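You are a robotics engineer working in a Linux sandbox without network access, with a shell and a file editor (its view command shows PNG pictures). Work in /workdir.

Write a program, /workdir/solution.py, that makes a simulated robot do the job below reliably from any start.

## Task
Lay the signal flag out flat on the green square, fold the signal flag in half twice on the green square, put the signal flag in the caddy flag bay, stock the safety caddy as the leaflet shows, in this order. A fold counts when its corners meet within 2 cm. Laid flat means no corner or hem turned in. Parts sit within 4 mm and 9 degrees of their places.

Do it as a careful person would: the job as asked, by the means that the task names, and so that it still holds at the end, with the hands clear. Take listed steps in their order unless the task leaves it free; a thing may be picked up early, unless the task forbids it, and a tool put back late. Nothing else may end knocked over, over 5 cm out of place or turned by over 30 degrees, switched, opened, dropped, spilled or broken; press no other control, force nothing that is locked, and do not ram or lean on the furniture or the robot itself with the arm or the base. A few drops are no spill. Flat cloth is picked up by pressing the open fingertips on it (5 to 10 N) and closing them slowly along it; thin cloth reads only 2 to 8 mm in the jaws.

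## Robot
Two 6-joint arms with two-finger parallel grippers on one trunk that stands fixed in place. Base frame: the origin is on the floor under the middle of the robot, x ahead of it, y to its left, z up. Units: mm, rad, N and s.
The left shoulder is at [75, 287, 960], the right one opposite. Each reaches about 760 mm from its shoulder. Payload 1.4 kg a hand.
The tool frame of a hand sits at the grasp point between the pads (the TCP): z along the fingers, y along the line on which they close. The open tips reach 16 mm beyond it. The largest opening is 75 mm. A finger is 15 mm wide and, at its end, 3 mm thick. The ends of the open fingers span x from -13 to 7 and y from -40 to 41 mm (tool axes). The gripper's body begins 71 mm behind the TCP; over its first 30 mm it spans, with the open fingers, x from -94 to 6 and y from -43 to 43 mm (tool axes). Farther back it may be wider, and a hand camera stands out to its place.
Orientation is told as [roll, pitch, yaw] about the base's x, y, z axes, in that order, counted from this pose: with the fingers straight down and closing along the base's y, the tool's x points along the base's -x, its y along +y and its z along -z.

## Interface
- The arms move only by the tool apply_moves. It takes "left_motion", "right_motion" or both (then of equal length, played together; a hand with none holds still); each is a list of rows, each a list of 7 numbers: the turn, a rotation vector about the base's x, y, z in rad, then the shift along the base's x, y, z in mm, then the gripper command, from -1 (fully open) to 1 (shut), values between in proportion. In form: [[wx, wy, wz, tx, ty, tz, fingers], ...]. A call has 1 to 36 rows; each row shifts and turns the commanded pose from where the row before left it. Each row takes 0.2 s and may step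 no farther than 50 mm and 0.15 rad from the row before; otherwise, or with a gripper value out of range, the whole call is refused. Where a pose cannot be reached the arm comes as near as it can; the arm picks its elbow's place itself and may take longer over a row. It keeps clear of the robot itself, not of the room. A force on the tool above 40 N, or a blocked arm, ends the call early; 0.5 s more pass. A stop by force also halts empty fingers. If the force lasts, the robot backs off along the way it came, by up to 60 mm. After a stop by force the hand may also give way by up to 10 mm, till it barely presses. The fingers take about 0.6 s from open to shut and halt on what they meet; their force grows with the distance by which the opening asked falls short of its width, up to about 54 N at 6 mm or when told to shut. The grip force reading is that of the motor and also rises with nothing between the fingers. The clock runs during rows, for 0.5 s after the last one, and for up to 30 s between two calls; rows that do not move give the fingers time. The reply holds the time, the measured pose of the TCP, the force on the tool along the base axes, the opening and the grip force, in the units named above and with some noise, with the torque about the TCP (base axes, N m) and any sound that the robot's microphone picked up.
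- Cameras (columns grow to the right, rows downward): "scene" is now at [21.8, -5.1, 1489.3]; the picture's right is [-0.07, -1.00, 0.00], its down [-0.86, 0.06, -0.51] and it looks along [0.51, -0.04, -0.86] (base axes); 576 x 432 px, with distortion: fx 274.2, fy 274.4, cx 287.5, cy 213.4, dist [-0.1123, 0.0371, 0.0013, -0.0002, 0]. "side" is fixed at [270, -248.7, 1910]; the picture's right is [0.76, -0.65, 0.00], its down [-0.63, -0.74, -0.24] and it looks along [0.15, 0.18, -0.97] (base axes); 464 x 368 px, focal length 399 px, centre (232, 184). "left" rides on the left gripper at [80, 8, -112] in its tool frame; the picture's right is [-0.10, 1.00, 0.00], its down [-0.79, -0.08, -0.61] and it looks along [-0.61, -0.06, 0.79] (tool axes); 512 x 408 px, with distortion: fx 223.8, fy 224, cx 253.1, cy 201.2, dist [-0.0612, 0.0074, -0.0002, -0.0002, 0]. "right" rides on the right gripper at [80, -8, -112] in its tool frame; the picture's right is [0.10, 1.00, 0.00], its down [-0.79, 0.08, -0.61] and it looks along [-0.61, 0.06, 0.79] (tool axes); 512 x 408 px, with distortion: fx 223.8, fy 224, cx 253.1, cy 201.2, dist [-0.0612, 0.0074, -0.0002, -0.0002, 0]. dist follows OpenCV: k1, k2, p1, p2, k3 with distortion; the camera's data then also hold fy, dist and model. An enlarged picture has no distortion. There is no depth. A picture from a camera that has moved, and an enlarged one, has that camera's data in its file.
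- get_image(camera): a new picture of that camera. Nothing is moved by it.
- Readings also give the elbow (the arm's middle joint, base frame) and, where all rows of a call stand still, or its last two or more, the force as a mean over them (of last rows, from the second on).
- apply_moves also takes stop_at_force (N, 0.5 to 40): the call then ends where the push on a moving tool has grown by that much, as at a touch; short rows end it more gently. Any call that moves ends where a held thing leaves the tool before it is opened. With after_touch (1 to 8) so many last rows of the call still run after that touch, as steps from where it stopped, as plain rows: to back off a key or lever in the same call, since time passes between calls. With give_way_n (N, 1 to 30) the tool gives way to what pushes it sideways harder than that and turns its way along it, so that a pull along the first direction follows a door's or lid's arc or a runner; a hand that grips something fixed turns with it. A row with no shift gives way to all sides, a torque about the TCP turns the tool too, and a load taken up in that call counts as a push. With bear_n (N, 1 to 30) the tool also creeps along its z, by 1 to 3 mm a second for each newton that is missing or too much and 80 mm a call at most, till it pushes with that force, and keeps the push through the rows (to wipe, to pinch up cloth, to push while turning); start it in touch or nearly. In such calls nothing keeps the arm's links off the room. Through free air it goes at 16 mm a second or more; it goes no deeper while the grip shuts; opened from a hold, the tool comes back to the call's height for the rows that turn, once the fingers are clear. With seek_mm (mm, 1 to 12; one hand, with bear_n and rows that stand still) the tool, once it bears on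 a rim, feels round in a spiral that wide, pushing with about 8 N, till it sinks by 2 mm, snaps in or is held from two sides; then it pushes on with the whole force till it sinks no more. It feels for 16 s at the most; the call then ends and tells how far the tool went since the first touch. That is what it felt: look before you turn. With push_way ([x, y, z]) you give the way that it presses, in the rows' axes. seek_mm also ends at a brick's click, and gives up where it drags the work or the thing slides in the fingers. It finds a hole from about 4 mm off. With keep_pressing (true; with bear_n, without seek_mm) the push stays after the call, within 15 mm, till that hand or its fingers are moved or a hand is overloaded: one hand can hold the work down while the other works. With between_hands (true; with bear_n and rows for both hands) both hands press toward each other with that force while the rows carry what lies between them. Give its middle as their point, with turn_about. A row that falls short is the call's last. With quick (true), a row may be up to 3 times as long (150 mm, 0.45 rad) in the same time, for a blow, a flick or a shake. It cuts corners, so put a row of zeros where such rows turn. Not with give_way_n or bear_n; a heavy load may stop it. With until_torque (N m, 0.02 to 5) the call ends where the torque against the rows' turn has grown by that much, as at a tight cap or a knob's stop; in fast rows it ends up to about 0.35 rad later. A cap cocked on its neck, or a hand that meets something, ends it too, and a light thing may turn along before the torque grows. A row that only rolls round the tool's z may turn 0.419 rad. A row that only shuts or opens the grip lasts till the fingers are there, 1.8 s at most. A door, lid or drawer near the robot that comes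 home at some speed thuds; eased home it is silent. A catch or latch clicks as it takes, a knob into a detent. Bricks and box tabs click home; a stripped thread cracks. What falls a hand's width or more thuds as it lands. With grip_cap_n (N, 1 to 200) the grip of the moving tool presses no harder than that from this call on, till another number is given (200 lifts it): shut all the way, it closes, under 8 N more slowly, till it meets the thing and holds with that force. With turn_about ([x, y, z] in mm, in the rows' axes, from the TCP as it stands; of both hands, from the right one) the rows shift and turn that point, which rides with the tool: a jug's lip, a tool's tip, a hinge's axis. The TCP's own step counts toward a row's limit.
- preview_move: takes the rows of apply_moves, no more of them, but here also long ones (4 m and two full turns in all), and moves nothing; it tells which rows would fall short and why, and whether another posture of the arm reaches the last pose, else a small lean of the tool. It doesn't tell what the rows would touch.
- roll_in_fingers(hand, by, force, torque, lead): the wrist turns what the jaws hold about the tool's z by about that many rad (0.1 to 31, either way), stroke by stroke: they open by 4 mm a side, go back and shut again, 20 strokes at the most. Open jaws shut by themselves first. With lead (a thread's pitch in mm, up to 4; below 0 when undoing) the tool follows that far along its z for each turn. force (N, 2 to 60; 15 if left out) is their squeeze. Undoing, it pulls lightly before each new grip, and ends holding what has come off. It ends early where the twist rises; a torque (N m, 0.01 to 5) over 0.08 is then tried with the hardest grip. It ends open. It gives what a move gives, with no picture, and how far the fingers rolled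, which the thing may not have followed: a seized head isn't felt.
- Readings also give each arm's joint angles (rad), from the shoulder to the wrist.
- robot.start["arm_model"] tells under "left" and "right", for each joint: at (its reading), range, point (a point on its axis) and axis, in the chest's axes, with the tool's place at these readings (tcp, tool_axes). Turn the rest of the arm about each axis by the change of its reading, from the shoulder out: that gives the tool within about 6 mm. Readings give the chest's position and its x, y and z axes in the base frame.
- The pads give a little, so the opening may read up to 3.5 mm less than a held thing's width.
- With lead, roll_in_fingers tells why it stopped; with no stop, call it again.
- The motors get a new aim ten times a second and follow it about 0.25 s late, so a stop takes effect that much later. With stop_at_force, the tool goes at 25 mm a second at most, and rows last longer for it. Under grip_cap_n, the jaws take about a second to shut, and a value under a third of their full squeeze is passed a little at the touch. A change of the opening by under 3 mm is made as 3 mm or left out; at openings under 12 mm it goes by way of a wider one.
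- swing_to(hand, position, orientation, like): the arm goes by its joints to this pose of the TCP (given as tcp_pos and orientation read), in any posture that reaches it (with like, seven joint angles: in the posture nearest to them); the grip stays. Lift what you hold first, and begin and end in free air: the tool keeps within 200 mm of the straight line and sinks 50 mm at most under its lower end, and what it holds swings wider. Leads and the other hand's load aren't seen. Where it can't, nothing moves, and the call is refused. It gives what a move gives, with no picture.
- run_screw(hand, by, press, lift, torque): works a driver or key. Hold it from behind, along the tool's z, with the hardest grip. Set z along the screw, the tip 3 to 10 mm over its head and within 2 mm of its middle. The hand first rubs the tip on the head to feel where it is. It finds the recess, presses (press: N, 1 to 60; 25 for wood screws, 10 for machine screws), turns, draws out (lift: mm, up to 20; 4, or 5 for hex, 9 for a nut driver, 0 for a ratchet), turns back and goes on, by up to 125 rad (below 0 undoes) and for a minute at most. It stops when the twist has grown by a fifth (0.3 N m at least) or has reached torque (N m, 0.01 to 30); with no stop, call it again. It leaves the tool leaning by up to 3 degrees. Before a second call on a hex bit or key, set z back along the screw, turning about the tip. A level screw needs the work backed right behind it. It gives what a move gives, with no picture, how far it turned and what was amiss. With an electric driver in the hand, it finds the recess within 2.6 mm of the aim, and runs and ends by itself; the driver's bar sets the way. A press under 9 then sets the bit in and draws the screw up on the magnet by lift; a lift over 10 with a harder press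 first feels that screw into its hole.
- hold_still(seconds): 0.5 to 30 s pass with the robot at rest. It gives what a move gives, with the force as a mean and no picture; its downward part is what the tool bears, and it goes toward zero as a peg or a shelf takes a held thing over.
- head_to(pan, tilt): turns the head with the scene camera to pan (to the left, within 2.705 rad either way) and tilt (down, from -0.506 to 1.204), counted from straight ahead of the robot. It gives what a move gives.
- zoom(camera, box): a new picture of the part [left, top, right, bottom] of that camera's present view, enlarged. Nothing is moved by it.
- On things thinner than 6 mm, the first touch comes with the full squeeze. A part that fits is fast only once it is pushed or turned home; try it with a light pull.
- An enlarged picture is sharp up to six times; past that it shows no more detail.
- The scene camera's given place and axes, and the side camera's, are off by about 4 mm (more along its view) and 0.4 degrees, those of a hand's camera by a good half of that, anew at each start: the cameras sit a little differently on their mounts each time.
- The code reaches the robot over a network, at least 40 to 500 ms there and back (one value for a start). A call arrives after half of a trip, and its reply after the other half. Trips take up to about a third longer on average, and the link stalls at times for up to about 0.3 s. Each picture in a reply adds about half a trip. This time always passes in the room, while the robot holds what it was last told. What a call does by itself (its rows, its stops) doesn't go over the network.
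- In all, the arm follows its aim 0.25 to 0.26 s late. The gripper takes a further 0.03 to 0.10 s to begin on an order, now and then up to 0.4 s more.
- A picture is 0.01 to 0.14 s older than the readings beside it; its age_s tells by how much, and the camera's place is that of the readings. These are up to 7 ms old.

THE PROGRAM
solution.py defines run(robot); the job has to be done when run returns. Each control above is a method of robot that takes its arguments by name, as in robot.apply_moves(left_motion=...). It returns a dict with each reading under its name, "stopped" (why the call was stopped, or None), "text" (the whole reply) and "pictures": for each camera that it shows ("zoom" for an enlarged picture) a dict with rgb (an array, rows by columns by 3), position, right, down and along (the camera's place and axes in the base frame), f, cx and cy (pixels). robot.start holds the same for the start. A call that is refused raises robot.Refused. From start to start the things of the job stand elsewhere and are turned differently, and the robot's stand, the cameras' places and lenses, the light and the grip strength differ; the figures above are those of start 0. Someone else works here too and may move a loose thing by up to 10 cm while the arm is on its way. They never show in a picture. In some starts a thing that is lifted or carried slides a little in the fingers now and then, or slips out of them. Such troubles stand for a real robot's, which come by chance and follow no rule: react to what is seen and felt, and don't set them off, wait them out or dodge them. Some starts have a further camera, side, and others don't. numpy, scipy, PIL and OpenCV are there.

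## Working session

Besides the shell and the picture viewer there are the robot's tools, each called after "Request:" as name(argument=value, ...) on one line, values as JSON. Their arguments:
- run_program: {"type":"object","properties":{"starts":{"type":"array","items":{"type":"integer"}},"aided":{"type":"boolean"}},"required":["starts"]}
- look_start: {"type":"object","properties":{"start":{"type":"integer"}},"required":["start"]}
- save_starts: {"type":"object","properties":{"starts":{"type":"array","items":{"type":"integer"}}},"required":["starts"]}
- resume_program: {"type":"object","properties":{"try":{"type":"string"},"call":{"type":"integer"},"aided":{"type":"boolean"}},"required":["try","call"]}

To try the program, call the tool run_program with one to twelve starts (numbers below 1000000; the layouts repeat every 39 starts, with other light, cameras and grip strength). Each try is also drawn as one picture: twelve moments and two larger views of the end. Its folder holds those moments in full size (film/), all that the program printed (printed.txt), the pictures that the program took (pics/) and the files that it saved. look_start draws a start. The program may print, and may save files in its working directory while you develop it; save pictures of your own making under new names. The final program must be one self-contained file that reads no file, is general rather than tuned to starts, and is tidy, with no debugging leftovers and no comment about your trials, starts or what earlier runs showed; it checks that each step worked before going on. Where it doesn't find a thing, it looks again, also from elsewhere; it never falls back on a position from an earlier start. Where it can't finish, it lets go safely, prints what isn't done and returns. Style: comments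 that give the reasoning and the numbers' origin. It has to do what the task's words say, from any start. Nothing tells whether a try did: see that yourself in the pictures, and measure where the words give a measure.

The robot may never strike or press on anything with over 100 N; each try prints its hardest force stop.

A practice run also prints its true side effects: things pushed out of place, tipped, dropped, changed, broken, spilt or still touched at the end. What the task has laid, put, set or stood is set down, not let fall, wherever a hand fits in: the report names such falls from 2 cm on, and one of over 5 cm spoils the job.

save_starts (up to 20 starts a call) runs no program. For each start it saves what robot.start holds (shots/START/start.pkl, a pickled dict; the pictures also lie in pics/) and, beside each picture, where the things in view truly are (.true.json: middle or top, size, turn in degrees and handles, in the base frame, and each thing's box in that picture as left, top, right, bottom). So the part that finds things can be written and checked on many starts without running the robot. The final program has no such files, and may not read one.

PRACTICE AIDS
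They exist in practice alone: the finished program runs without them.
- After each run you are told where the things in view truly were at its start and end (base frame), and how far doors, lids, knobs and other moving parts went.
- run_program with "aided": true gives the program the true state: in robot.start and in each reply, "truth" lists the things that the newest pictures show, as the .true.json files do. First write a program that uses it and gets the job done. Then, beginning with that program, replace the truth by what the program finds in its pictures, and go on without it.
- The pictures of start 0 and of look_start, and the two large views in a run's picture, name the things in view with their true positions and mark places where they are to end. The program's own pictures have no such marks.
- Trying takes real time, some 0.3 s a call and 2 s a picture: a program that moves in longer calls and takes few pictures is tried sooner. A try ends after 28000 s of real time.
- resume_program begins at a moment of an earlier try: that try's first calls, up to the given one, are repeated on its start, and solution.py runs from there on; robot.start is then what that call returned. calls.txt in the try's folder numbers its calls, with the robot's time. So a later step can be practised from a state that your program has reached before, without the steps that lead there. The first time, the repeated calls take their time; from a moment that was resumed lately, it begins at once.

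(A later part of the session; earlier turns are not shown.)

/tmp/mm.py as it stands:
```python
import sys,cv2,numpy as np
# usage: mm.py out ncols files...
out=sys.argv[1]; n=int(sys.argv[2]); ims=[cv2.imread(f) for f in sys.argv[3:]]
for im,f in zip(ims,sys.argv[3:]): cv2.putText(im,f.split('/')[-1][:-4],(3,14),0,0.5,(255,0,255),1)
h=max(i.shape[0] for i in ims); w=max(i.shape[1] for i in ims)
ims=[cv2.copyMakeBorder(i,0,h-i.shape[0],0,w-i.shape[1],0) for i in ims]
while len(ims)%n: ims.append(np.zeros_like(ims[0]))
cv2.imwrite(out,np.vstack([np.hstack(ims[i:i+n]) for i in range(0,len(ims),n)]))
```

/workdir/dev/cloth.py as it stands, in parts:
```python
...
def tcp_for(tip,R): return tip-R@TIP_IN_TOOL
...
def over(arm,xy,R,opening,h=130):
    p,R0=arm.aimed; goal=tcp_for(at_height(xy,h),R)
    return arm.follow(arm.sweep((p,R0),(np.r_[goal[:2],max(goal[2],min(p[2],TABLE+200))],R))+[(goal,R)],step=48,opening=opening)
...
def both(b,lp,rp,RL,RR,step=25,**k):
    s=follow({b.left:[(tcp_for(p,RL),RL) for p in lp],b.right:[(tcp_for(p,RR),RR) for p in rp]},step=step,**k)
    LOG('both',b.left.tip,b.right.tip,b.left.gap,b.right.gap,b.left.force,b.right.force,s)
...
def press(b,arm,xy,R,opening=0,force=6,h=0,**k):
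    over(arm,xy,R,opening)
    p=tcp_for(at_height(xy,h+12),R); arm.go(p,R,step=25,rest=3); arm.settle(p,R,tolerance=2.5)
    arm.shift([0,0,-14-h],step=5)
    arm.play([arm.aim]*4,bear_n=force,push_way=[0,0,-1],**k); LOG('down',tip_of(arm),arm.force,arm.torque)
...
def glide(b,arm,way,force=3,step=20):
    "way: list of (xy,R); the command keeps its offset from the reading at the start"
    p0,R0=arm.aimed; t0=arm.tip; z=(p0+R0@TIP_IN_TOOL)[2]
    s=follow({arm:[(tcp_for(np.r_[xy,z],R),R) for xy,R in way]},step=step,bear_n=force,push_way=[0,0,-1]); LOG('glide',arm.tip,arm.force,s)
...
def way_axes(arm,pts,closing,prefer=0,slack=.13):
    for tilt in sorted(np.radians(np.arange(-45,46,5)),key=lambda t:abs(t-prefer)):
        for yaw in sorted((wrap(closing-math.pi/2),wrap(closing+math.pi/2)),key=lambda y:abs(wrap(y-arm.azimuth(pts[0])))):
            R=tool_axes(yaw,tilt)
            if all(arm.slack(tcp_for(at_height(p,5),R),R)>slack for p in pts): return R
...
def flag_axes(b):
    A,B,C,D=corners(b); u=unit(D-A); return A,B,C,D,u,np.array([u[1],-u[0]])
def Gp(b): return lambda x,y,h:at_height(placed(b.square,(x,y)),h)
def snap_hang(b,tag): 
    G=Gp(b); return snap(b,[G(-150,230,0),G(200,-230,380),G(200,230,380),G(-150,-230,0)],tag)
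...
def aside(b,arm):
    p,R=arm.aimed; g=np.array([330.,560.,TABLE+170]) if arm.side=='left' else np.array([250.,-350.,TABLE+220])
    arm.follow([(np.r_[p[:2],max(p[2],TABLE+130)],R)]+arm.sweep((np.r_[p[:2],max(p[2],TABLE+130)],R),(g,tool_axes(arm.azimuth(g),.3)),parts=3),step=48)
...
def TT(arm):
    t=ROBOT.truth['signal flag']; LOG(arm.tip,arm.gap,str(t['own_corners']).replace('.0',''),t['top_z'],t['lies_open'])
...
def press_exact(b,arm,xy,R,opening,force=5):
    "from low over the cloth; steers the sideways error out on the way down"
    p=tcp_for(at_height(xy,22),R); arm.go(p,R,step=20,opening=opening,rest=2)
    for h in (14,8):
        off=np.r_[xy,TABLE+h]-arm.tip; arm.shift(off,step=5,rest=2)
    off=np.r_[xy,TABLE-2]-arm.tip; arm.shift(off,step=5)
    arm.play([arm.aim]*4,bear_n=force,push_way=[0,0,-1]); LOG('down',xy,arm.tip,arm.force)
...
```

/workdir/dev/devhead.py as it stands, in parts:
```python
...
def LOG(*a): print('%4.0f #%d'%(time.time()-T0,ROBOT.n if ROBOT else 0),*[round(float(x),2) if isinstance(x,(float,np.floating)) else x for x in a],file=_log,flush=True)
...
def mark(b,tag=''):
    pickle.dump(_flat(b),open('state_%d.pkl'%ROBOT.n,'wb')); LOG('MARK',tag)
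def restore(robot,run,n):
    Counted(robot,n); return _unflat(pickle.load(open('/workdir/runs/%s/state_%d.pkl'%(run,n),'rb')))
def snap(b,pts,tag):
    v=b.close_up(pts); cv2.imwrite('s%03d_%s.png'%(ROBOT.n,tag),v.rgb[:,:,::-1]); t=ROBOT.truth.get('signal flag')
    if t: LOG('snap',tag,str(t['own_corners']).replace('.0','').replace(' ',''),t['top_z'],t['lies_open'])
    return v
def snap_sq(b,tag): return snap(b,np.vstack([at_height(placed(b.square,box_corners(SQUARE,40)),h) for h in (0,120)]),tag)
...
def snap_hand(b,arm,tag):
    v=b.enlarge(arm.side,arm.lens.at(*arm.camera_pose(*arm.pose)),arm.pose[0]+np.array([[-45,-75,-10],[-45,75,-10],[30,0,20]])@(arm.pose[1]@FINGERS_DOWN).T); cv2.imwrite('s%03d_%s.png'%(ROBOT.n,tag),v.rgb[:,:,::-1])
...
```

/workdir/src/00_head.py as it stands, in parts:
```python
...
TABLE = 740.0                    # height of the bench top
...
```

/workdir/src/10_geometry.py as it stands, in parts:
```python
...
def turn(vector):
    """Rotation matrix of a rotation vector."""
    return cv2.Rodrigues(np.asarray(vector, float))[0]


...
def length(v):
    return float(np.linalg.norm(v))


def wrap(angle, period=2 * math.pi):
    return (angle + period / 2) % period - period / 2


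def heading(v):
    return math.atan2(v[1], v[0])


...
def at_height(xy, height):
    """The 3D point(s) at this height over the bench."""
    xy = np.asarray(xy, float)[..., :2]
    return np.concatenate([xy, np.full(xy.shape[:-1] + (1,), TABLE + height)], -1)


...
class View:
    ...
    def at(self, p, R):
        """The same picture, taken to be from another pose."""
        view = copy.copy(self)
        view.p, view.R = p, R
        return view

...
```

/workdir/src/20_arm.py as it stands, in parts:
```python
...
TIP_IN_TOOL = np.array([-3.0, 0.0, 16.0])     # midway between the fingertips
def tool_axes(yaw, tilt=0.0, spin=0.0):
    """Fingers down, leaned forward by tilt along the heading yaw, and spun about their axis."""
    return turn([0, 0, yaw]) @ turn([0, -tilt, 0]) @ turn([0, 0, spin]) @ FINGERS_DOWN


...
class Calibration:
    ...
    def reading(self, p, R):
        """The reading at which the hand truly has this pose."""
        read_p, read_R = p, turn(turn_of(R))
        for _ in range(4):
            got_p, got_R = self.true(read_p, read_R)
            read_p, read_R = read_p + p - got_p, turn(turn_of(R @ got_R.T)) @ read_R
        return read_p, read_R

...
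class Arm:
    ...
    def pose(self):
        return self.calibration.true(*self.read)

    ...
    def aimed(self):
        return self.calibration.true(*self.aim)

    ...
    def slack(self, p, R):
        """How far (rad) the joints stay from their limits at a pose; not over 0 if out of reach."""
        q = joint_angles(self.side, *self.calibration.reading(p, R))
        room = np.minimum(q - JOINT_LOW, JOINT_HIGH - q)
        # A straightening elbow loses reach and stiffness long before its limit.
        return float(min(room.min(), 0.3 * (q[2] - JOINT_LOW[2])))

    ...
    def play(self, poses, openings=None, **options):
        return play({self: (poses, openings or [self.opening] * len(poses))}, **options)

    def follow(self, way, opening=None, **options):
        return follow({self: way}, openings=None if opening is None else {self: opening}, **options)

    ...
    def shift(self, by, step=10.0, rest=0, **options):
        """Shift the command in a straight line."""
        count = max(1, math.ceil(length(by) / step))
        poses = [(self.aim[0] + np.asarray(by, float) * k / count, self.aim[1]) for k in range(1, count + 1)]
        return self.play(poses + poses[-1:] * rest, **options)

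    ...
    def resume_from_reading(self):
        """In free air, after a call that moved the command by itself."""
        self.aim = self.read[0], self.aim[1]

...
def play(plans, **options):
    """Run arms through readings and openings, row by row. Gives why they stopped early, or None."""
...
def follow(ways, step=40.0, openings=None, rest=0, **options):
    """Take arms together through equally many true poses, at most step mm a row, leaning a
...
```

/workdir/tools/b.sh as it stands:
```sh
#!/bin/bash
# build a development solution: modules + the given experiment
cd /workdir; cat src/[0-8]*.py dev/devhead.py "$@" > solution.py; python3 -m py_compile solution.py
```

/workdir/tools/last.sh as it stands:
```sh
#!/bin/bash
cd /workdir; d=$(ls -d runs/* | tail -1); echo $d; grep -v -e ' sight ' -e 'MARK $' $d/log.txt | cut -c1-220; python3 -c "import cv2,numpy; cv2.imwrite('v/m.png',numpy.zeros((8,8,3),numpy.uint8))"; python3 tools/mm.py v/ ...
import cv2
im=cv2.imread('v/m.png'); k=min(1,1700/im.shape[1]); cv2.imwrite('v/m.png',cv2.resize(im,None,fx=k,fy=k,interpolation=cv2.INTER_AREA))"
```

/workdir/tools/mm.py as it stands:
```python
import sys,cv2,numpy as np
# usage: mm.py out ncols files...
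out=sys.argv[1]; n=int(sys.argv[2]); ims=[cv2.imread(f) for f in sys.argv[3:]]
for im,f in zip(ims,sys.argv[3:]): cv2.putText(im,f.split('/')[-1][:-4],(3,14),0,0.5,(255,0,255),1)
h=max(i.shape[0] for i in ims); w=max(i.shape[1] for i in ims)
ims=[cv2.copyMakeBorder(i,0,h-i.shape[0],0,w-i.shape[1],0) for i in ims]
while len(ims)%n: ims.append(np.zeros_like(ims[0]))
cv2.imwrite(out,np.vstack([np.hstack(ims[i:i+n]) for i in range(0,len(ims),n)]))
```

View /workdir/v/m.png

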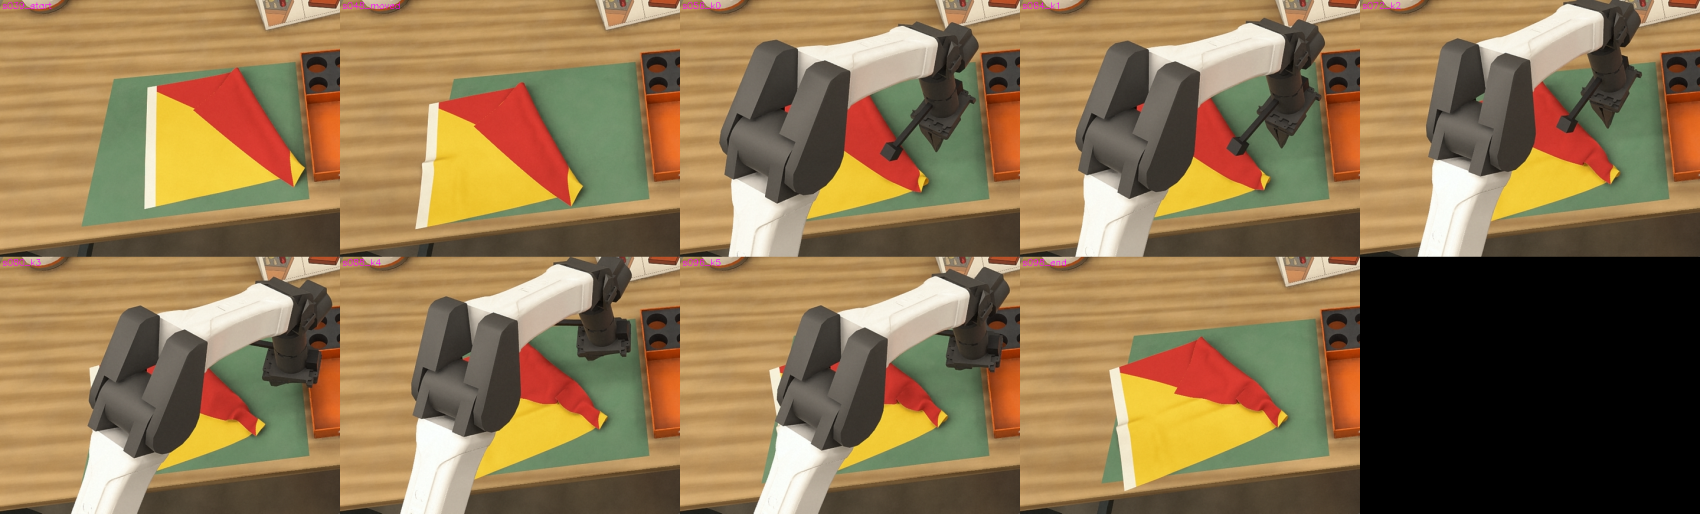

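```bash
cd /workdir; cat >> dev/cloth.py <<'E'
def snap_w(b,tag,c=(430,330),r=230): return snap(b,np.array([[c[0]+r*i,c[1]+r*j,TABLE] for i in (-1,1) for j in (-1,1)]),tag)
def twist(b,arm,a,e,ang,closing,opening=75,force=5,step=2.5,parts=1,tag=None):
    "press at a with the given closing heading, go to e while turning by ang"
    best=None
    for yaw in (closing-math.pi/2,closing+math.pi/2):
        for tilt in np.radians([0,5,10,15,20,25,30,-5,-10,-15]):
            R0=tool_axes(yaw,tilt); s=min(arm.slack(tcp_for(at_height(a+(e-a)*k,0),Rk),Rk) for k in (0,.5,1) for Rk in [turn([0,0,ang*k])@R0])
            if best is None or min(s,.16)>best[0]+.005: best=(min(s,.16),R0)
    R0=best[1]; LOG('slack',best[0],R0[:,2])
    press(b,arm,a,R0,opening,force)
    n=max(1,math.ceil(max(length(e-a),abs(ang)*130)/step/parts)); p0,Ra=arm.aimed; z=(p0+Ra@TIP_IN_TOOL)[2]
    for j in range(parts):
        z=(arm.aimed[0]+arm.aimed[1]@TIP_IN_TOOL)[2]; poses=[]
        for k in (j+np.arange(1,n+1)/n)/parts:
            Rk=turn([0,0,ang*k])@R0; poses.append(arm.calibration.reading(tcp_for(np.r_[a+(e-a)*k,z],Rk),Rk))
        s=arm.play(poses,bear_n=force,push_way=[0,0,-1]); LOG('glide',arm.tip,arm.force,s)
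        if tag: snap_w(b,tag+str(j))
def off(arm): arm.shift([0,0,12],step=3); arm.shift([0,0,40],step=15); arm.resume_from_reading()
E
cat > dev/e54.py <<'E'
def run(robot):
    b=restore(robot,'009_start0',38); L,R=b.left,b.right; G=Gp(b); snap_sq(b,'start')
    A,B,C,D,u,v=flag_axes(b); xe=G(0,0,0)[0]-217; a=A+150*u+165*v
    twist(b,L,a,np.array([xe+190,370.]),wrap(math.pi-heading(v)),heading(u),parts=3,tag='r'); off(L); aside(b,L); snap_w(b,'turned'); mark(b,'t')
    A,B,C,D,u,v=flag_axes(b); a=A+150*u+55*v
    twist(b,L,a,np.array([xe+30,a[1]]),0,heading(u),parts=4,tag='p'); mark(b,'p')
    p0,R0=L.aimed; t=L.tip
    for k in range(4):
        glide(b,L,[(t[:2]+[75*(k+1),0],R0)],force=5,step=3); snap_w(b,'b%d'%k)
    off(L); aside(b,L); snap_w(b,'end'); mark(b,'e')
E
tools/b.sh dev/cloth.py dev/e54.py
```

```text
(no output)
```

Request:
resume_program(try="009_start0", call=38, aided=true)

```text
start 0: the program ran to its end; ended at 177 s after 40 calls; force stops 0; side effects: none; picture: runs/066_start0/film.png
truly, at the start (base frame, mm): signal flag middle [485.0, 176.0, 743.0], its own corners [[326.0, 320.0, 740.0], [334.0, 25.0, 740.0], [550.0, 239.0, 741.0], [629.0, 351.0, 740.0]], 74% lying open; green square top [485.0, 215.0, 740.0], turned -90.0 degrees; caddy flag bay top [437.0, -135.0, 744.0], turned -90.0 degrees; signal horn middle [485.0, -342.0, 804.0], turned 43.0 degrees; flashlight middle [572.0, -547.0, 797.0], turned 57.0 degrees; spare plug tube middle [487.0, -420.0, 790.0], turned -137.0 degrees; shear pin tube middle [365.0, -455.0, 775.0], turned -53.0 degrees; large bung middle [425.0, -474.0, 782.0], turned 18.0 degrees; medium bung middle [553.0, -440.0, 776.0], turned -125.0 degrees; small bung middle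 [420.0, -359.0, 770.0], turned -109.0 degrees; patch tub middle [360.0, -324.0, 778.0], turned -177.0 degrees; safety caddy middle [500.0, -135.0, 760.0], turned -90.0 degrees
truly, at the end (base frame, mm): signal flag middle [521.0, 374.0, 745.0], its own corners [[576.0, 579.0, 740.0], [314.0, 387.0, 773.0], [602.0, 363.0, 743.0], [721.0, 314.0, 740.0]], 65% lying open; green square top [485.0, 215.0, 740.0], turned -90.0 degrees; caddy flag bay top [437.0, -135.0, 744.0], turned -90.0 degrees; signal horn middle [485.0, -342.0, 804.0], turned 43.0 degrees; flashlight middle [572.0, -547.0, 797.0], turned 57.0 degrees; spare plug tube middle [487.0, -420.0, 790.0], turned -137.0 degrees; shear pin tube middle [365.0, -455.0, 775.0], turned -53.0 degrees; large bung middle [425.0, -474.0, 782.0], turned 18.0 degrees; medium bung middle [553.0, -440.0, 776.0], turned -125.0 degrees; small bung middle [420.0, -359.0, 770.0], turned -109.0 degrees; patch tub middle [360.0, -324.0, 778.0], turned -177.0 degrees
```

```bash
cd /workdir; tools/last.sh 5
```

```text
runs/066_start0
   1 #39 snap start [[326,320,740],[334,25,740],[550,239,741],[629,351,740]] 769.0 0.74
   1 #39 slack 0.16 [ 0.  0. -1.]
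  13 #43 down [483.35 172.71 735.96] [-0.64  0.54  4.18] [ 0.02  0.25 -0.06]
  32 #44 glide [472.89 228.82 736.67] [ 4.6 -2.3  8.6] None
  33 #45 snap r0 [[381,426,740],[287,147,740],[565,273,741],[675,348,740]] 766.0 0.73
  51 #46 glide [459.25 298.76 736.13] [-2.4 -1.9  5.8] None
  52 #47 snap r1 [[466,522,740],[266,307,739],[570,307,741],[701,327,740]] 766.0 0.73
  85 #48 glide [447.89 365.42 735.73] [ 0.5 -1.5  6.9] None
  87 #49 snap r2 [[560,565,740],[288,467,740],[558,326,741],[683,286,740]] 766.0 0.72
  99 #53 snap turned [[563,565,740],[289,469,740],[558,326,741],[683,284,740]] 766.0 0.72
  99 #53 MARK t
 100 #53 slack 0.16 [ 0.31  0.14 -0.94]
 108 #58 down [564.22 409.16 738.25] [-0.1  -0.51  5.14] [0.12 0.04 0.04]
 124 #59 glide [511.2  414.06 739.08] [4.7 0.3 6.7] None
 126 #60 snap p0 [[514,567,740],[247,441,731],[530,334,741],[656,317,740]] 765.0 0.7
 147 #61 glide [445.09 416.35 739.24] [3.6 0.8 6.4] None
 149 #62 snap p1 [[439,572,740],[259,425,647],[468,338,741],[593,329,740]] 766.0 0.64
 178 #63 glide [379.03 416.11 739.38] [3.2 1.  6.4] None
 179 #64 snap p2 [[363,573,740],[293,401,583],[406,340,741],[529,340,740]] 768.0 0.54
 212 #65 glide [313.27 417.   739.58] [ 2.7 -0.8  8.6] None
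 214 #66 snap p3 [[282,571,744],[308,360,525],[350,355,753],[462,338,740]] 778.0 0.38
 214 #66 MARK p
 251 #67 glide [388.51 420.35 739.14] [-2.7  0.3  6.4] None
 253 #68 snap b0 [[372,578,740],[269,395,571],[399,359,741],[521,319,740]] 768.0 0.53
 284 #69 glide [463.5  421.39 738.99] [-3.1 -0.2  5.1] None
 285 #70 snap b1 [[448,578,740],[228,393,653],[469,365,744],[591,313,740]] 770.0 0.62
 310 #71 glide [538.97 421.49 738.28] [-5.3  1.5  6.1] None
 311 #72 snap b2 [[521,578,740],[258,385,774],[547,363,743],[666,312,740]] 780.0 0.65
 332 #73 glide [617.08 425.44 738.58] [-2.4 -0.3  8.2] None
 333 #74 snap b3 [[576,579,740],[314,387,774],[602,364,744],[721,313,740]] 780.0 0.65
 346 #77 STOPPED stopped in row 11 (left hand): the arm was blocked; the commanded pose is now the measured one
 346 #78 snap end [[576,579,740],[314,387,773],[602,363,743],[721,314,740]] 779.0 0.65
 346 #78 MARK e
```

View /workdir/v/m.png

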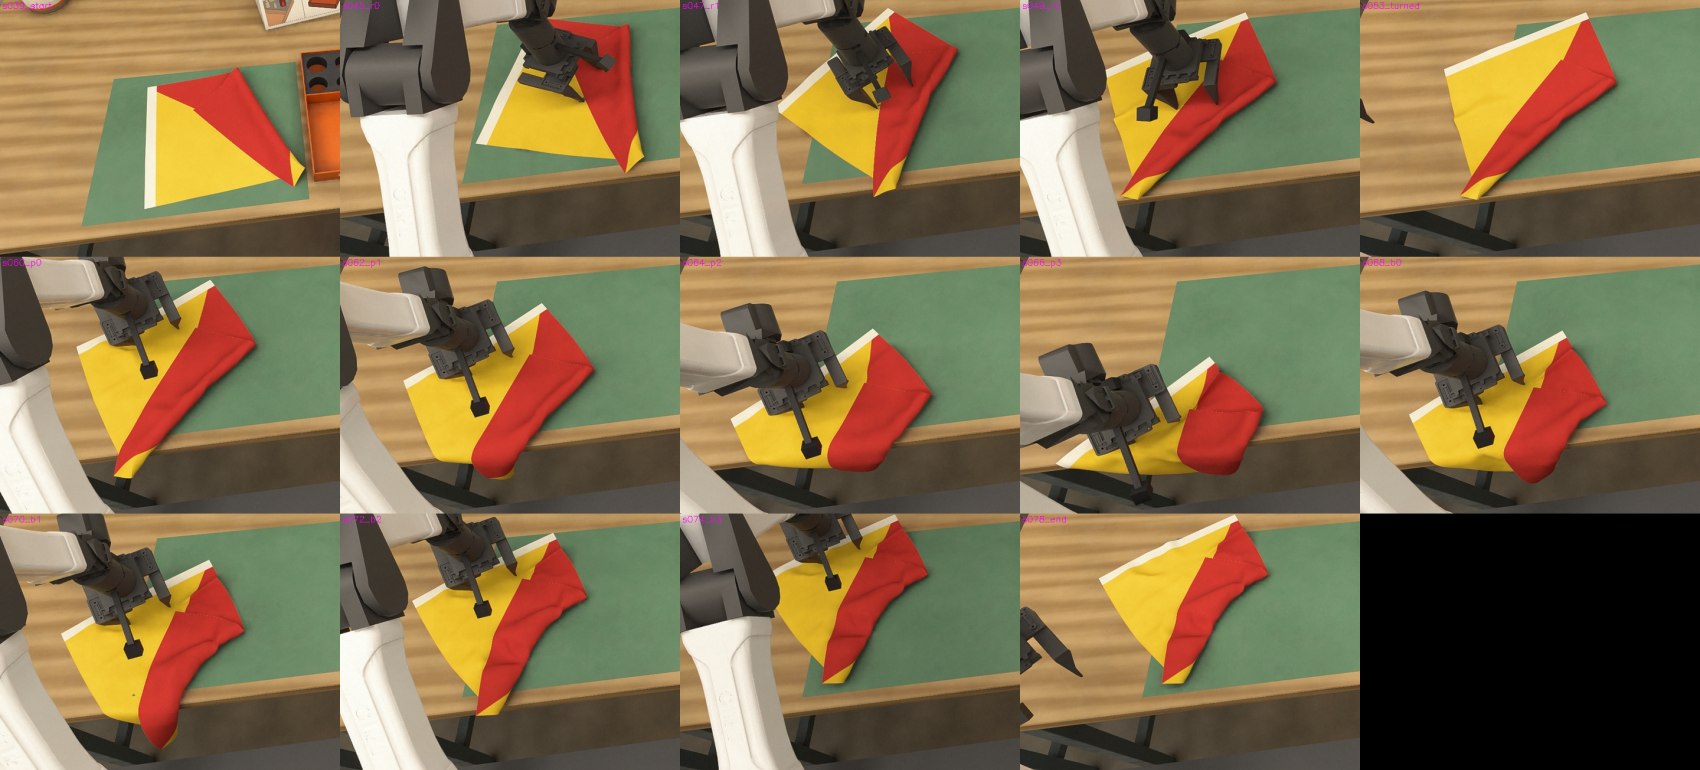

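```bash
cd /workdir; grep -l "053_start0" dev/*.py; cat dev/e45.py; grep -v ' sight ' runs/054_start0/log.txt | cut -c1-200; python3 tools/mm.py v/m.png 5 runs/054_start0/s[0-9]*.png; python3 -c "
import cv2
im=cv2.imread('v/m.png'); k=min(1,1700/im.shape[1]); cv2.imwrite('v/m.png',cv2.resize(im,None,fx=k,fy=k,interpolation=cv2.INTER_AREA))"
```

```text
dev/e45.py
def run(robot):
    b=restore(robot,'053_start0',52); L,R=b.left,b.right; G=Gp(b); snap_sq(b,'start')
    A,B,C,D,u,v=flag_axes(b); ba,bd=unit(u+v),unit(v-u)
    pa,pd=A+31*ba,D+31*bd
    RR=way_axes(R,[pa],heading(ba)); RL=way_axes(L,[pd],heading(bd))
    if not pinch(b,R,pa,RR,opening=46,force=6,pics=False,up=15): return
    snap_tips(b,R,'A')
    if not pinch(b,L,pd,RL,opening=46,force=6,pics=False,up=15): return
    snap_tips(b,L,'D'); mark(b)
    q=-heading(v); RL=turn([0,0,q])@RL; RR=turn([0,0,q])@RR
    w=132
    both(b,[G(-110,w,80),G(-20,w,220),G(90,w,330),G(130,w,385)],[G(-110,-w,80),G(-20,-w,220),G(90,-w,330),G(130,-w,385)],RL,RR,step=20,rest=5); snap_hang(b,'hang'); mark(b)
    both(b,[G(110,w,290),G(0,w,170)],[G(110,-w,290),G(0,-w,170)],RL,RR,step=15); snap_sq(b,'half')
    both(b,[G(-120,w,45),G(-170,w,8)],[G(-120,-w,45),G(-170,-w,8)],RL,RR,step=10,rest=2); snap_sq(b,'laid'); mark(b)
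    unpinch(b,R,50); unpinch(b,L,50)
    aside(b,L); aside(b,R); snap_sq(b,'end'); mark(b)
  92 #53 snap start [[330.0, 117.0, 740.0], [620.0, 54.0, 740.0], [450.0, 305.0, 741.0], [360.0, 403.0, 740.0]] 765.0 0.71
 107 #59 down [347.49 135.92 738.71] [-1.62 -2.51  6.4 ] [ 0.04 -0.08 -0.01]
 133 #60 shut [349.36 142.12 738.41] [-1.41 -2.1   7.  ] 1.4
 140 #61 up [349.03 136.81 742.76] [-0.52 -0.49 -1.07] 1.4 None
 171 #68 down [370.32 379.98 735.49] [-0.93  0.59  9.08] [ 0.01 -0.07  0.02]
 191 #69 shut [370.09 376.56 735.97] [0.83 0.49 7.13] 1.8
 198 #70 up [371.11 375.98 747.3 ] [ 0.24 -0.26 -0.94] 1.8 None
 199 #71 MARK 
 230 #72 both [ 606.04  350.19 1123.79] [ 608.33   88.53 1123.98] 1.8 1.4 [ 1.28 -1.19  0.53] [3.21 3.4  1.64] None
 232 #73 snap hang [[614.0, 83.0, 1110.0], [633.0, 105.0, 815.0], [632.0, 358.0, 837.0], [593.0, 338.0, 1104.0]] 1143.0 0.1
 232 #73 MARK 
 247 #74 both [477.   346.96 911.28] [480.21  87.67 912.41] 1.8 1.4 [ 2.4 -1.4 -0.3] [ 3.1  3.8 -0.9] None
 249 #75 snap half [[480.0, 79.0, 901.0], [620.0, 71.0, 740.0], [612.0, 348.0, 740.0], [460.0, 336.0, 910.0]] 923.0 0.38
 270 #76 both [306.59 344.37 751.  ] [309.23  86.38 752.  ] 1.8 1.4 [ 1.79 -1.25 -1.17] [ 1.85  3.57 -1.14] None
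 271 #77 snap laid [[310.0, 78.0, 743.0], [608.0, 88.0, 740.0], [597.0, 345.0, 740.0], [291.0, 336.0, 755.0]] 767.0 0.76
 271 #77 MARK 
 277 #78 down [309.35  87.41 744.56] [0.64 1.83 0.29] [0.04 0.01 0.07]
 290 #79 opened [305.42  81.15 739.25] [-0.24 -0.39  6.17] 49.9
 302 #82 down [307.86 348.88 742.3 ] [ 0.33 -0.18  0.5 ] [-0.08  0.    0.  ]
 310 #83 opened [305.22 349.54 736.07] [-0.1   0.64  5.53] 50.4
 321 #88 snap end [[297.0, 95.0, 740.0], [604.0, 85.0, 740.0], [604.0, 345.0, 740.0], [292.0, 344.0, 740.0]] 760.0 0.79
 321 #88 MARK 
```

View /workdir/v/m.png

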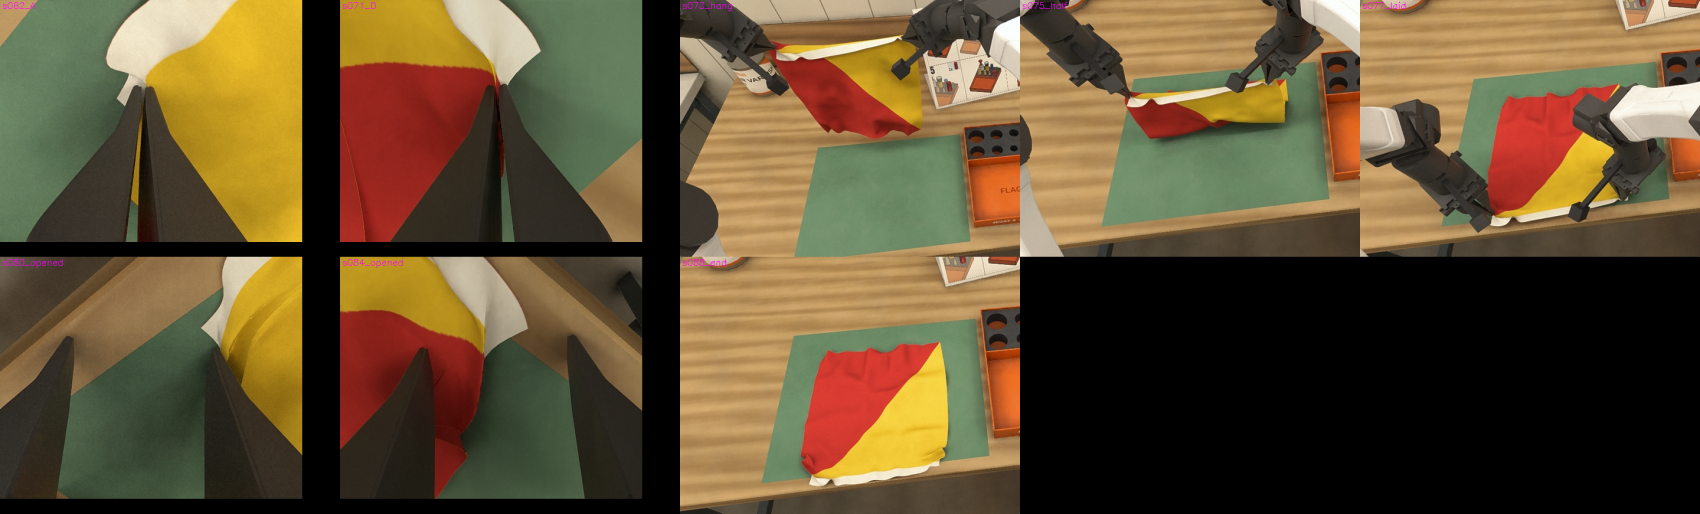

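```bash
cd /workdir; cat >> dev/cloth.py <<'E'
def down2(b,at,opening,force=6):
    "at: {arm:(xy,R)}"
    for a,(xy,R) in at.items(): over(a,xy,R,opening,h=90)
    follow({a:[(tcp_for(at_height(xy,20),R),R)] for a,(xy,R) in at.items()},step=25,rest=2)
    for h in (10,-2):
        o={a:np.r_[xy,TABLE+h]-a.tip for a,(xy,R) in at.items()}
        play({a:([(a.aim[0]+o[a]*k,a.aim[1]) for k in (.33,.67,1,1)],[opening]*4) for a in at})
    play({a:([a.aim]*4,[opening]*4) for a in at},bear_n=force,push_way=[0,0,-1]); LOG('down',*[x for a,(xy,R) in at.items() for x in (a.tip-np.r_[xy,TABLE],a.force)])
def close2(b,arms,o0,o1,slide=(0,0),force=6,rows=10):
    ks=list(np.linspace(0,1,rows+1)[1:])+[1,1]
    s=play({a:([(a.aim[0]+k*np.r_[slide,0],a.aim[1]) for k in ks],[o0+(o1-o0)*k for k in ks]) for a in arms},bear_n=force,push_way=[0,0,-1]); LOG('closed',*[x for a in arms for x in (a.tip,a.gap)],s)
def shift2(b,by,step=6,rest=1,**k):
    n=max(1,math.ceil(max(length(x) for x in by.values())/step)); ks=list(np.arange(1,n+1)/n)+[1]*rest
    s=play({a:([(a.aim[0]+np.array(by[a],float)*q,a.aim[1]) for q in ks],[a.opening]*len(ks)) for a in by},**k); LOG('shift',*[x for a in by for x in (a.tip,a.gap)],s)
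E
cat > dev/e55.py <<'E'
def run(robot):
    b=restore(robot,'053_start0',52); L,R=b.left,b.right; G=Gp(b); snap_sq(b,'start')
    A,B,C,D,u,v=flag_axes(b)
    pa,pd=A+14*u+30*v,D-14*u+30*v
    RR=way_axes(R,[pa],heading(v)); RL=way_axes(L,[pd],heading(v))
    down2(b,{R:(pa,RR),L:(pd,RL)},48); mark(b)
    close2(b,(L,R),48,0,slide=24*v); snap_sq(b,'shut')
    shift2(b,{L:[0,0,22],R:[0,0,22]}); L.resume_from_reading(); R.resume_from_reading()
    snap_hand(b,R,'A'); snap_hand(b,L,'D'); mark(b,'held')
    if min(L.gap,R.gap)<.5: return
    q=-heading(v); RL=turn([0,0,q])@RL; RR=turn([0,0,q])@RR
    w=length(L.tip-R.tip)/2-3; LOG('w',w)
    both(b,[G(-90,w,80),G(-20,w,220),G(70,w,330),G(110,w,385)],[G(-90,-w,80),G(-20,-w,220),G(70,-w,330),G(110,-w,385)],RL,RR,step=12,rest=5); snap_hang(b,'hang'); mark(b,'hang')
    both(b,[G(130,w,300),G(30,w,170)],[G(130,-w,300),G(30,-w,170)],RL,RR,step=10); snap_sq(b,'half')
    both(b,[G(-90,w,45),G(-135,w,8)],[G(-90,-w,45),G(-135,-w,8)],RL,RR,step=7,rest=2); snap_sq(b,'laid'); mark(b,'laid')
    shift2(b,{L:[0,0,-8],R:[0,0,-8]}); play({a:([a.aim]*4,[0]*4) for a in (L,R)},bear_n=5,push_way=[0,0,-1])
    close2(b,(L,R),0,50,slide=(-25,0),force=5); snap_sq(b,'opened')
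    shift2(b,{L:[0,0,60],R:[0,0,60]},step=10); L.resume_from_reading(); R.resume_from_reading()
    aside(b,L); aside(b,R); snap_sq(b,'end'); mark(b,'end')
E
tools/b.sh dev/cloth.py dev/e55.py
```

```text
(no output)
```

Request:
resume_program(try="053_start0", call=52, aided=true)

```text
start 0: the program ran to its end; ended at 171 s after 27 calls; force stops 0; side effects: none; picture: runs/067_start0/film.png
truly, at the start (base frame, mm): signal flag middle [485.0, 176.0, 743.0], its own corners [[326.0, 320.0, 740.0], [334.0, 25.0, 740.0], [550.0, 239.0, 741.0], [629.0, 351.0, 740.0]], 74% lying open; green square top [485.0, 215.0, 740.0], turned -90.0 degrees; caddy flag bay top [437.0, -135.0, 744.0], turned -90.0 degrees; signal horn middle [485.0, -342.0, 804.0], turned 43.0 degrees; flashlight middle [572.0, -547.0, 797.0], turned 57.0 degrees; spare plug tube middle [487.0, -420.0, 790.0], turned -137.0 degrees; shear pin tube middle [365.0, -455.0, 775.0], turned -53.0 degrees; large bung middle [425.0, -474.0, 782.0], turned 18.0 degrees; medium bung middle [553.0, -440.0, 776.0], turned -125.0 degrees; small bung middle [420.0, -359.0, 770.0], turned -109.0 degrees; patch tub middle [360.0, -324.0, 778.0], turned -177.0 degrees; safety caddy middle [500.0, -135.0, 760.0], turned -90.0 degrees
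truly, at the end (base frame, mm): signal flag middle [467.0, 207.0, 747.0], its own corners [[314.0, 75.0, 740.0], [647.0, 76.0, 744.0], [600.0, 340.0, 740.0], [309.0, 342.0, 742.0]], 79% lying open; green square top [485.0, 215.0, 740.0], turned -90.0 degrees; caddy flag bay top [437.0, -135.0, 744.0], turned -90.0 degrees; signal horn middle [485.0, -342.0, 804.0], turned 43.0 degrees; flashlight middle [572.0, -547.0, 797.0], turned 57.0 degrees; spare plug tube middle [487.0, -420.0, 790.0], turned -137.0 degrees; shear pin tube middle [365.0, -455.0, 775.0], turned -53.0 degrees; large bung middle [425.0, -474.0, 782.0], turned 18.0 degrees; medium bung middle [553.0, -440.0, 776.0], turned -125.0 degrees; small bung middle [420.0, -359.0, 770.0], turned -109.0 degrees; patch tub middle [360.0, -324.0, 778.0], turned -177.0 degrees; safety caddy middle [500.0, -135.0, 760.0], turned -90.0 degrees
```

```bash
cd /workdir; tools/last.sh 3
```

```text
runs/067_start0
 118 #53 snap start [[330,117,740],[620,54,740],[450,305,741],[360,403,740]] 765.0 0.71
 134 #59 down [ 0.05 -0.49 -0.55] [-1.84 -3.12  5.92] [ 0.33  0.41 -4.97] [-0.46  0.7   7.39]
 149 #60 closed [400.26 383.32 735.47] 1.8 [376.5  132.72 739.68] 1.8 None
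 151 #61 snap shut [[375,119,740],[604,54,740],[444,311,741],[399,389,740]] 766.0 0.62
 162 #62 shift [405.98 384.01 751.47] 1.8 [378.05 132.26 755.97] 1.8 None
 167 #64 MARK held
 167 #64 w 123.67
 218 #66 both [ 585.3   344.07 1122.15] [ 589.36   90.55 1118.83] 1.9 1.8 [1.76 0.12 1.23] [3.92 3.13 2.12] None
 219 #67 snap hang [[598,84,1106],[646,74,821],[626,347,811],[588,348,1110]] 1138.0 0.13
 219 #67 MARK hang
 247 #68 both [509.28 341.44 913.35] [510.98  91.54 906.74] 1.8 1.8 [0.8 0.6 1.1] [ 2.5  1.1 -0.4] None
 249 #69 snap half [[515,77,896],[654,75,746],[615,332,740],[510,343,905]] 931.0 0.38
 281 #70 both [341.97 339.06 749.65] [345.71  89.84 746.67] 1.8 1.8 [ 2.16  0.36 -1.17] [ 0.08  0.4  -1.  ] None
 282 #71 snap laid [[347,75,744],[650,75,746],[602,339,740],[344,343,744]] 778.0 0.76
 282 #71 MARK laid
 286 #72 shift [343.75 339.82 743.23] 1.8 [345.55  90.   741.36] 1.8 None
 301 #74 closed [328.91 337.77 737.22] 49.4 [327.8   91.04 740.99] 49.6 None
 302 #75 snap opened [[307,76,740],[648,75,744],[600,340,740],[305,342,742]] 780.0 0.8
 307 #76 shift [319.08 338.93 793.43] 49.8 [322.29  89.88 794.24] 49.8 None
 312 #79 snap end [[314,75,740],[647,76,744],[600,340,740],[309,342,742]] 779.0 0.79
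 312 #79 MARK end
```

View /workdir/v/m.png

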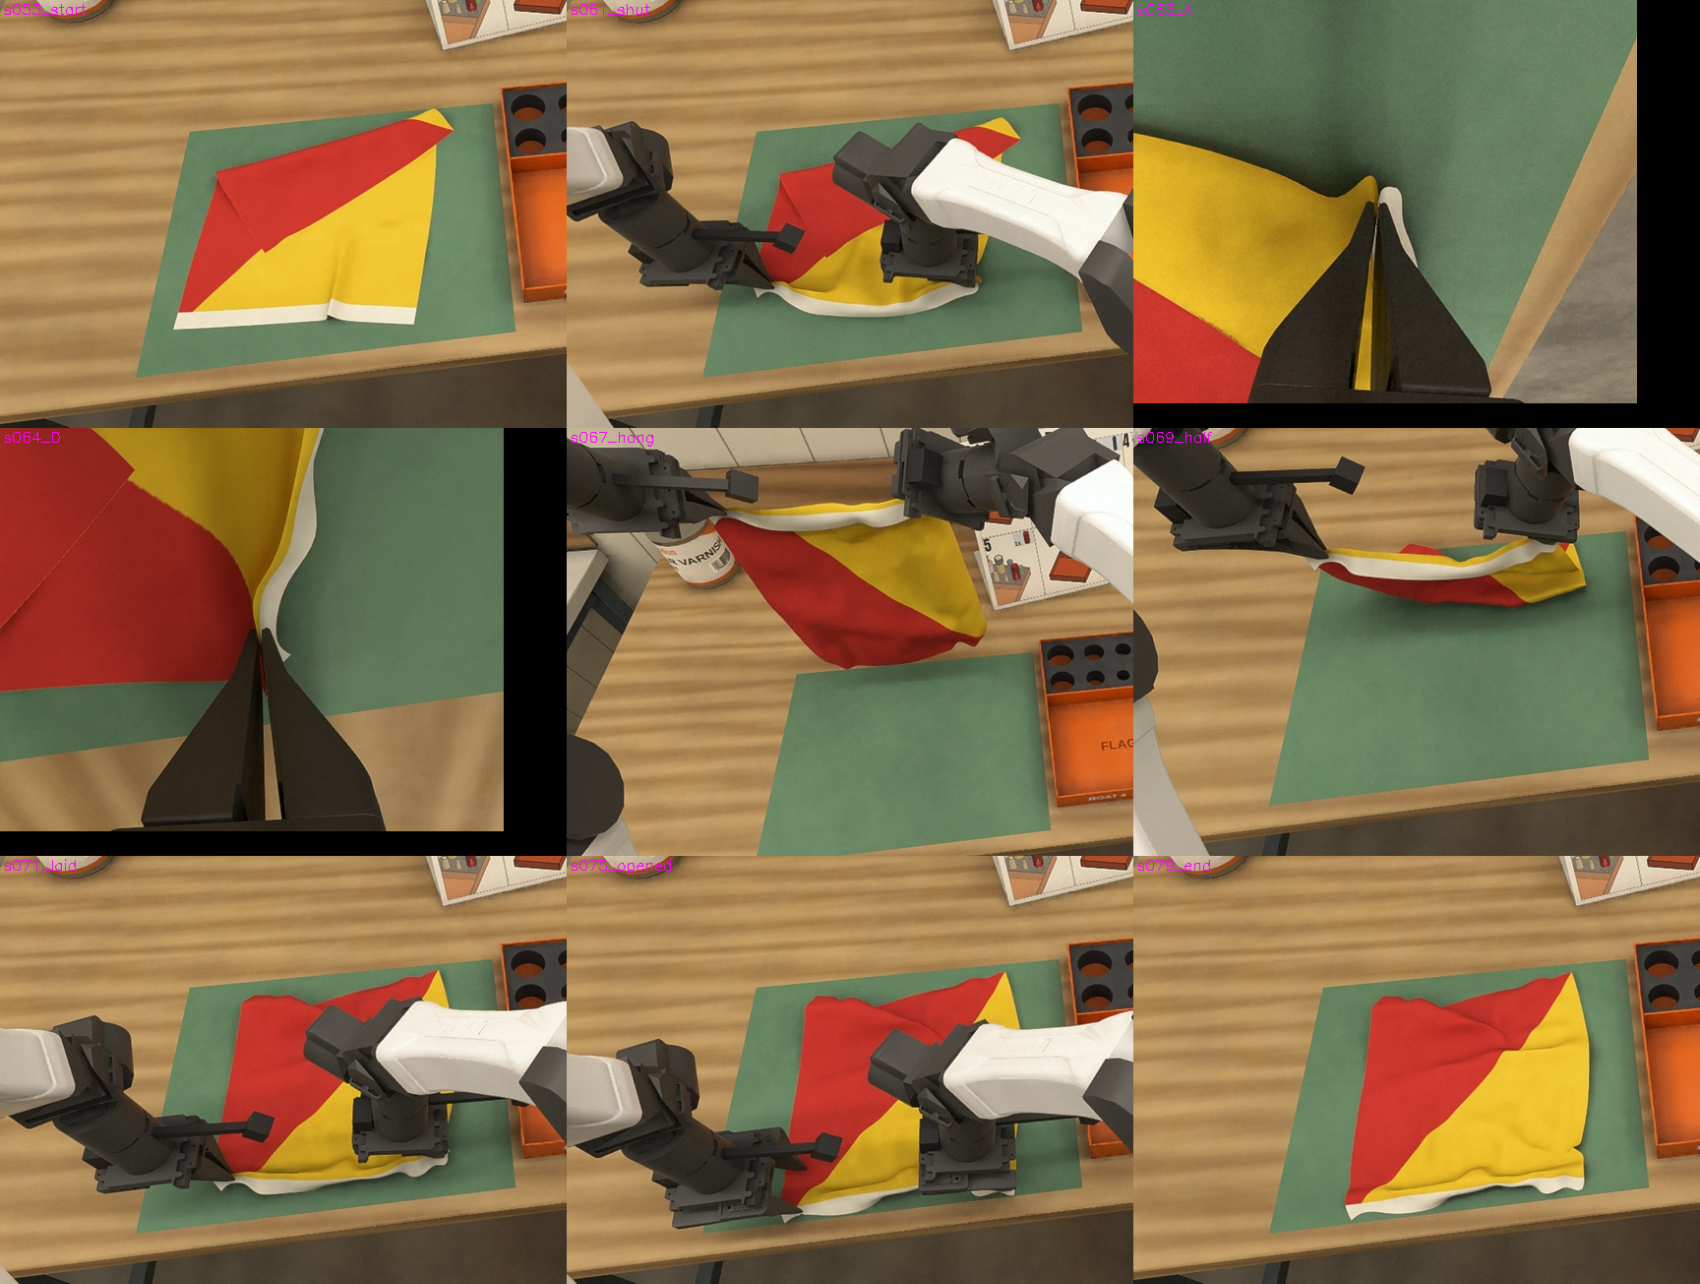

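```bash
cd /workdir; cat >> dev/cloth.py <<'E'
def roll_of(arm,d):
    y=arm.pose[1][:,1]; y=y*np.sign(y[:2]@d); return math.degrees(math.asin(y[2]))
def plough(b,arm,anchor,d,roll,o0=14,o1=75,force=5,parts=2):
    xy=anchor+d*(o0/2+1.5); R=way_axes(arm,[xy,xy+d*(o1-o0)/2],heading(d),slack=.16)
    ax=np.array([d[1],-d[0],0]); R=turn(math.radians(roll)*ax)@R
    over(arm,xy,R,o0,h=70); press_exact(b,arm,xy,R,o0,force)
    for k in range(3):
        e=roll-roll_of(arm,d); LOG('roll',roll_of(arm,d))
        if abs(e)<.3: break
        p,Ra=arm.aim; Q=turn(math.radians(e)*ax); arm.play([(p+Ra@TIP_IN_TOOL-Q@Ra@TIP_IN_TOOL,Q@Ra)]*3,bear_n=force,push_way=[0,0,-1])
    oo=np.linspace(o0,o1,parts+1)
    for a,e in zip(oo[:-1],oo[1:]):
        n=math.ceil((e-a)/4); os_=list(np.linspace(a,e,n+1)[1:])+[e]; p0,R0=arm.aim
        arm.play([(p0+np.r_[d,math.radians(roll)]*(o-a)/2,R0) for o in os_],os_,bear_n=force,push_way=[0,0,-1]); LOG('spread',roll_of(arm,d),arm.force)
        snap_hand(b,arm,'sp'); TT(arm)
E
cat > dev/e56.py <<'E'
def run(robot):
    b=restore(robot,'057_start0',192); L,R=b.left,b.right; G=Gp(b); snap_sq(b,'start')
    for roll in (2,1,0):
        A,B,C,D,u,v=flag_axes(b); f=(B+C)/2
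        plough(b,L,f-26*v,v,roll); mark(b,'sp'); off(L); snap_sq(b,'after')
    aside(b,L); snap_sq(b,'end'); mark(b,'end')
E
tools/b.sh dev/cloth.py dev/e56.py
```

```text
(no output)
```

Request:
resume_program(try="057_start0", call=192, aided=true)

```text
start 0: the program ran to its end; ended at 437 s after 44 calls; force stops 0; side effects: none; picture: runs/068_start0/film.png
truly, at the start (base frame, mm): signal flag middle [485.0, 176.0, 743.0], its own corners [[326.0, 320.0, 740.0], [334.0, 25.0, 740.0], [550.0, 239.0, 741.0], [629.0, 351.0, 740.0]], 74% lying open; green square top [485.0, 215.0, 740.0], turned -90.0 degrees; caddy flag bay top [437.0, -135.0, 744.0], turned -90.0 degrees; signal horn middle [485.0, -342.0, 804.0], turned 43.0 degrees; flashlight middle [572.0, -547.0, 797.0], turned 57.0 degrees; spare plug tube middle [487.0, -420.0, 790.0], turned -137.0 degrees; shear pin tube middle [365.0, -455.0, 775.0], turned -53.0 degrees; large bung middle [425.0, -474.0, 782.0], turned 18.0 degrees; medium bung middle [553.0, -440.0, 776.0], turned -125.0 degrees; small bung middle [420.0, -359.0, 770.0], turned -109.0 degrees; patch tub middle [360.0, -324.0, 778.0], turned -177.0 degrees; safety caddy middle [500.0, -135.0, 760.0], turned -90.0 degrees
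truly, at the end (base frame, mm): signal flag middle [477.0, 246.0, 741.0], its own corners [[308.0, 407.0, 740.0], [340.0, 153.0, 741.0], [618.0, 204.0, 741.0], [611.0, 437.0, 740.0]], 84% lying open; green square top [485.0, 215.0, 740.0], turned -90.0 degrees; caddy flag bay top [437.0, -135.0, 744.0], turned -90.0 degrees; signal horn middle [485.0, -342.0, 804.0], turned 43.0 degrees; flashlight middle [572.0, -547.0, 797.0], turned 57.0 degrees; spare plug tube middle [487.0, -420.0, 790.0], turned -137.0 degrees; shear pin tube middle [365.0, -455.0, 775.0], turned -53.0 degrees; large bung middle [425.0, -474.0, 782.0], turned 18.0 degrees; medium bung middle [553.0, -440.0, 776.0], turned -125.0 degrees; small bung middle [420.0, -359.0, 770.0], turned -109.0 degrees; patch tub middle [360.0, -324.0, 778.0], turned -177.0 degrees
```

```bash
cd /workdir; tools/last.sh 4
```

```text
runs/068_start0
   1 #193 snap start [[300,421,740],[332,172,740],[631,218,741],[603,460,740]] 760.0 0.84
  14 #199 down [472.7  214.52] [472.11 213.76 735.83] [-2.84  0.94  5.87]
  14 #199 roll 1.57
  17 #200 roll 1.68
  21 #201 roll 1.85
  29 #202 spread 2.04 [-3.9  1.6  6.1]
  30 #203 [473.73 200.78 736.93] 44.3 [[300, 424, 740], [331, 175, 740], [630, 222, 741], [602, 462, 740]] 759.0 0.83
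  39 #204 spread 1.63 [-3.7  2.2  7.1]
  40 #205 [475.78 186.81 736.94] 75.0 [[300, 427, 740], [333, 179, 741], [628, 223, 741], [602, 464, 740]] 760.0 0.84
  40 #205 MARK sp
  48 #208 snap after [[300,424,740],[331,175,740],[630,221,741],[603,462,740]] 760.0 0.83
  58 #214 down [471.73 217.52] [471.75 217.73 735.66] [-1.82 -0.05  5.98]
  58 #214 roll 1.3
  67 #215 spread 0.41 [-1.9  1.8  4.6]
  68 #216 [472.77 207.54 736.14] 44.6 [[300, 432, 740], [330, 183, 740], [629, 227, 741], [603, 468, 740]] 760.0 0.83
  79 #217 spread 0.39 [-4.   2.9  6.4]
  80 #218 [475.25 193.05 736.11] 74.6 [[301, 433, 740], [339, 179, 741], [612, 233, 741], [604, 467, 740]] 760.0 0.84
  80 #218 MARK sp
  88 #221 snap after [[301,431,740],[337,179,741],[615,232,741],[604,466,740]] 758.0 0.84
  96 #227 down [467.33 225.  ] [467.91 225.1  735.25] [-0.6  -0.16  5.35]
  96 #227 roll 0.15
 105 #228 spread -0.22 [-1.9  2.7  7. ]
 106 #229 [468.06 214.23 735.88] 43.8 [[301, 436, 740], [336, 183, 741], [614, 236, 741], [604, 469, 740]] 757.0 0.84
 117 #230 spread -0.08 [-1.5  2.2  5.6]
 118 #231 [470.33 198.95 736.06] 74.7 [[308, 408, 740], [340, 155, 741], [618, 205, 741], [611, 437, 740]] 757.0 0.84
 118 #231 MARK sp
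 127 #234 snap after [[308,407,740],[340,153,741],[618,204,741],[611,437,740]] 757.0 0.84
 130 #236 snap end [[308,407,740],[340,153,741],[618,204,741],[611,437,740]] 757.0 0.84
 130 #236 MARK end
```

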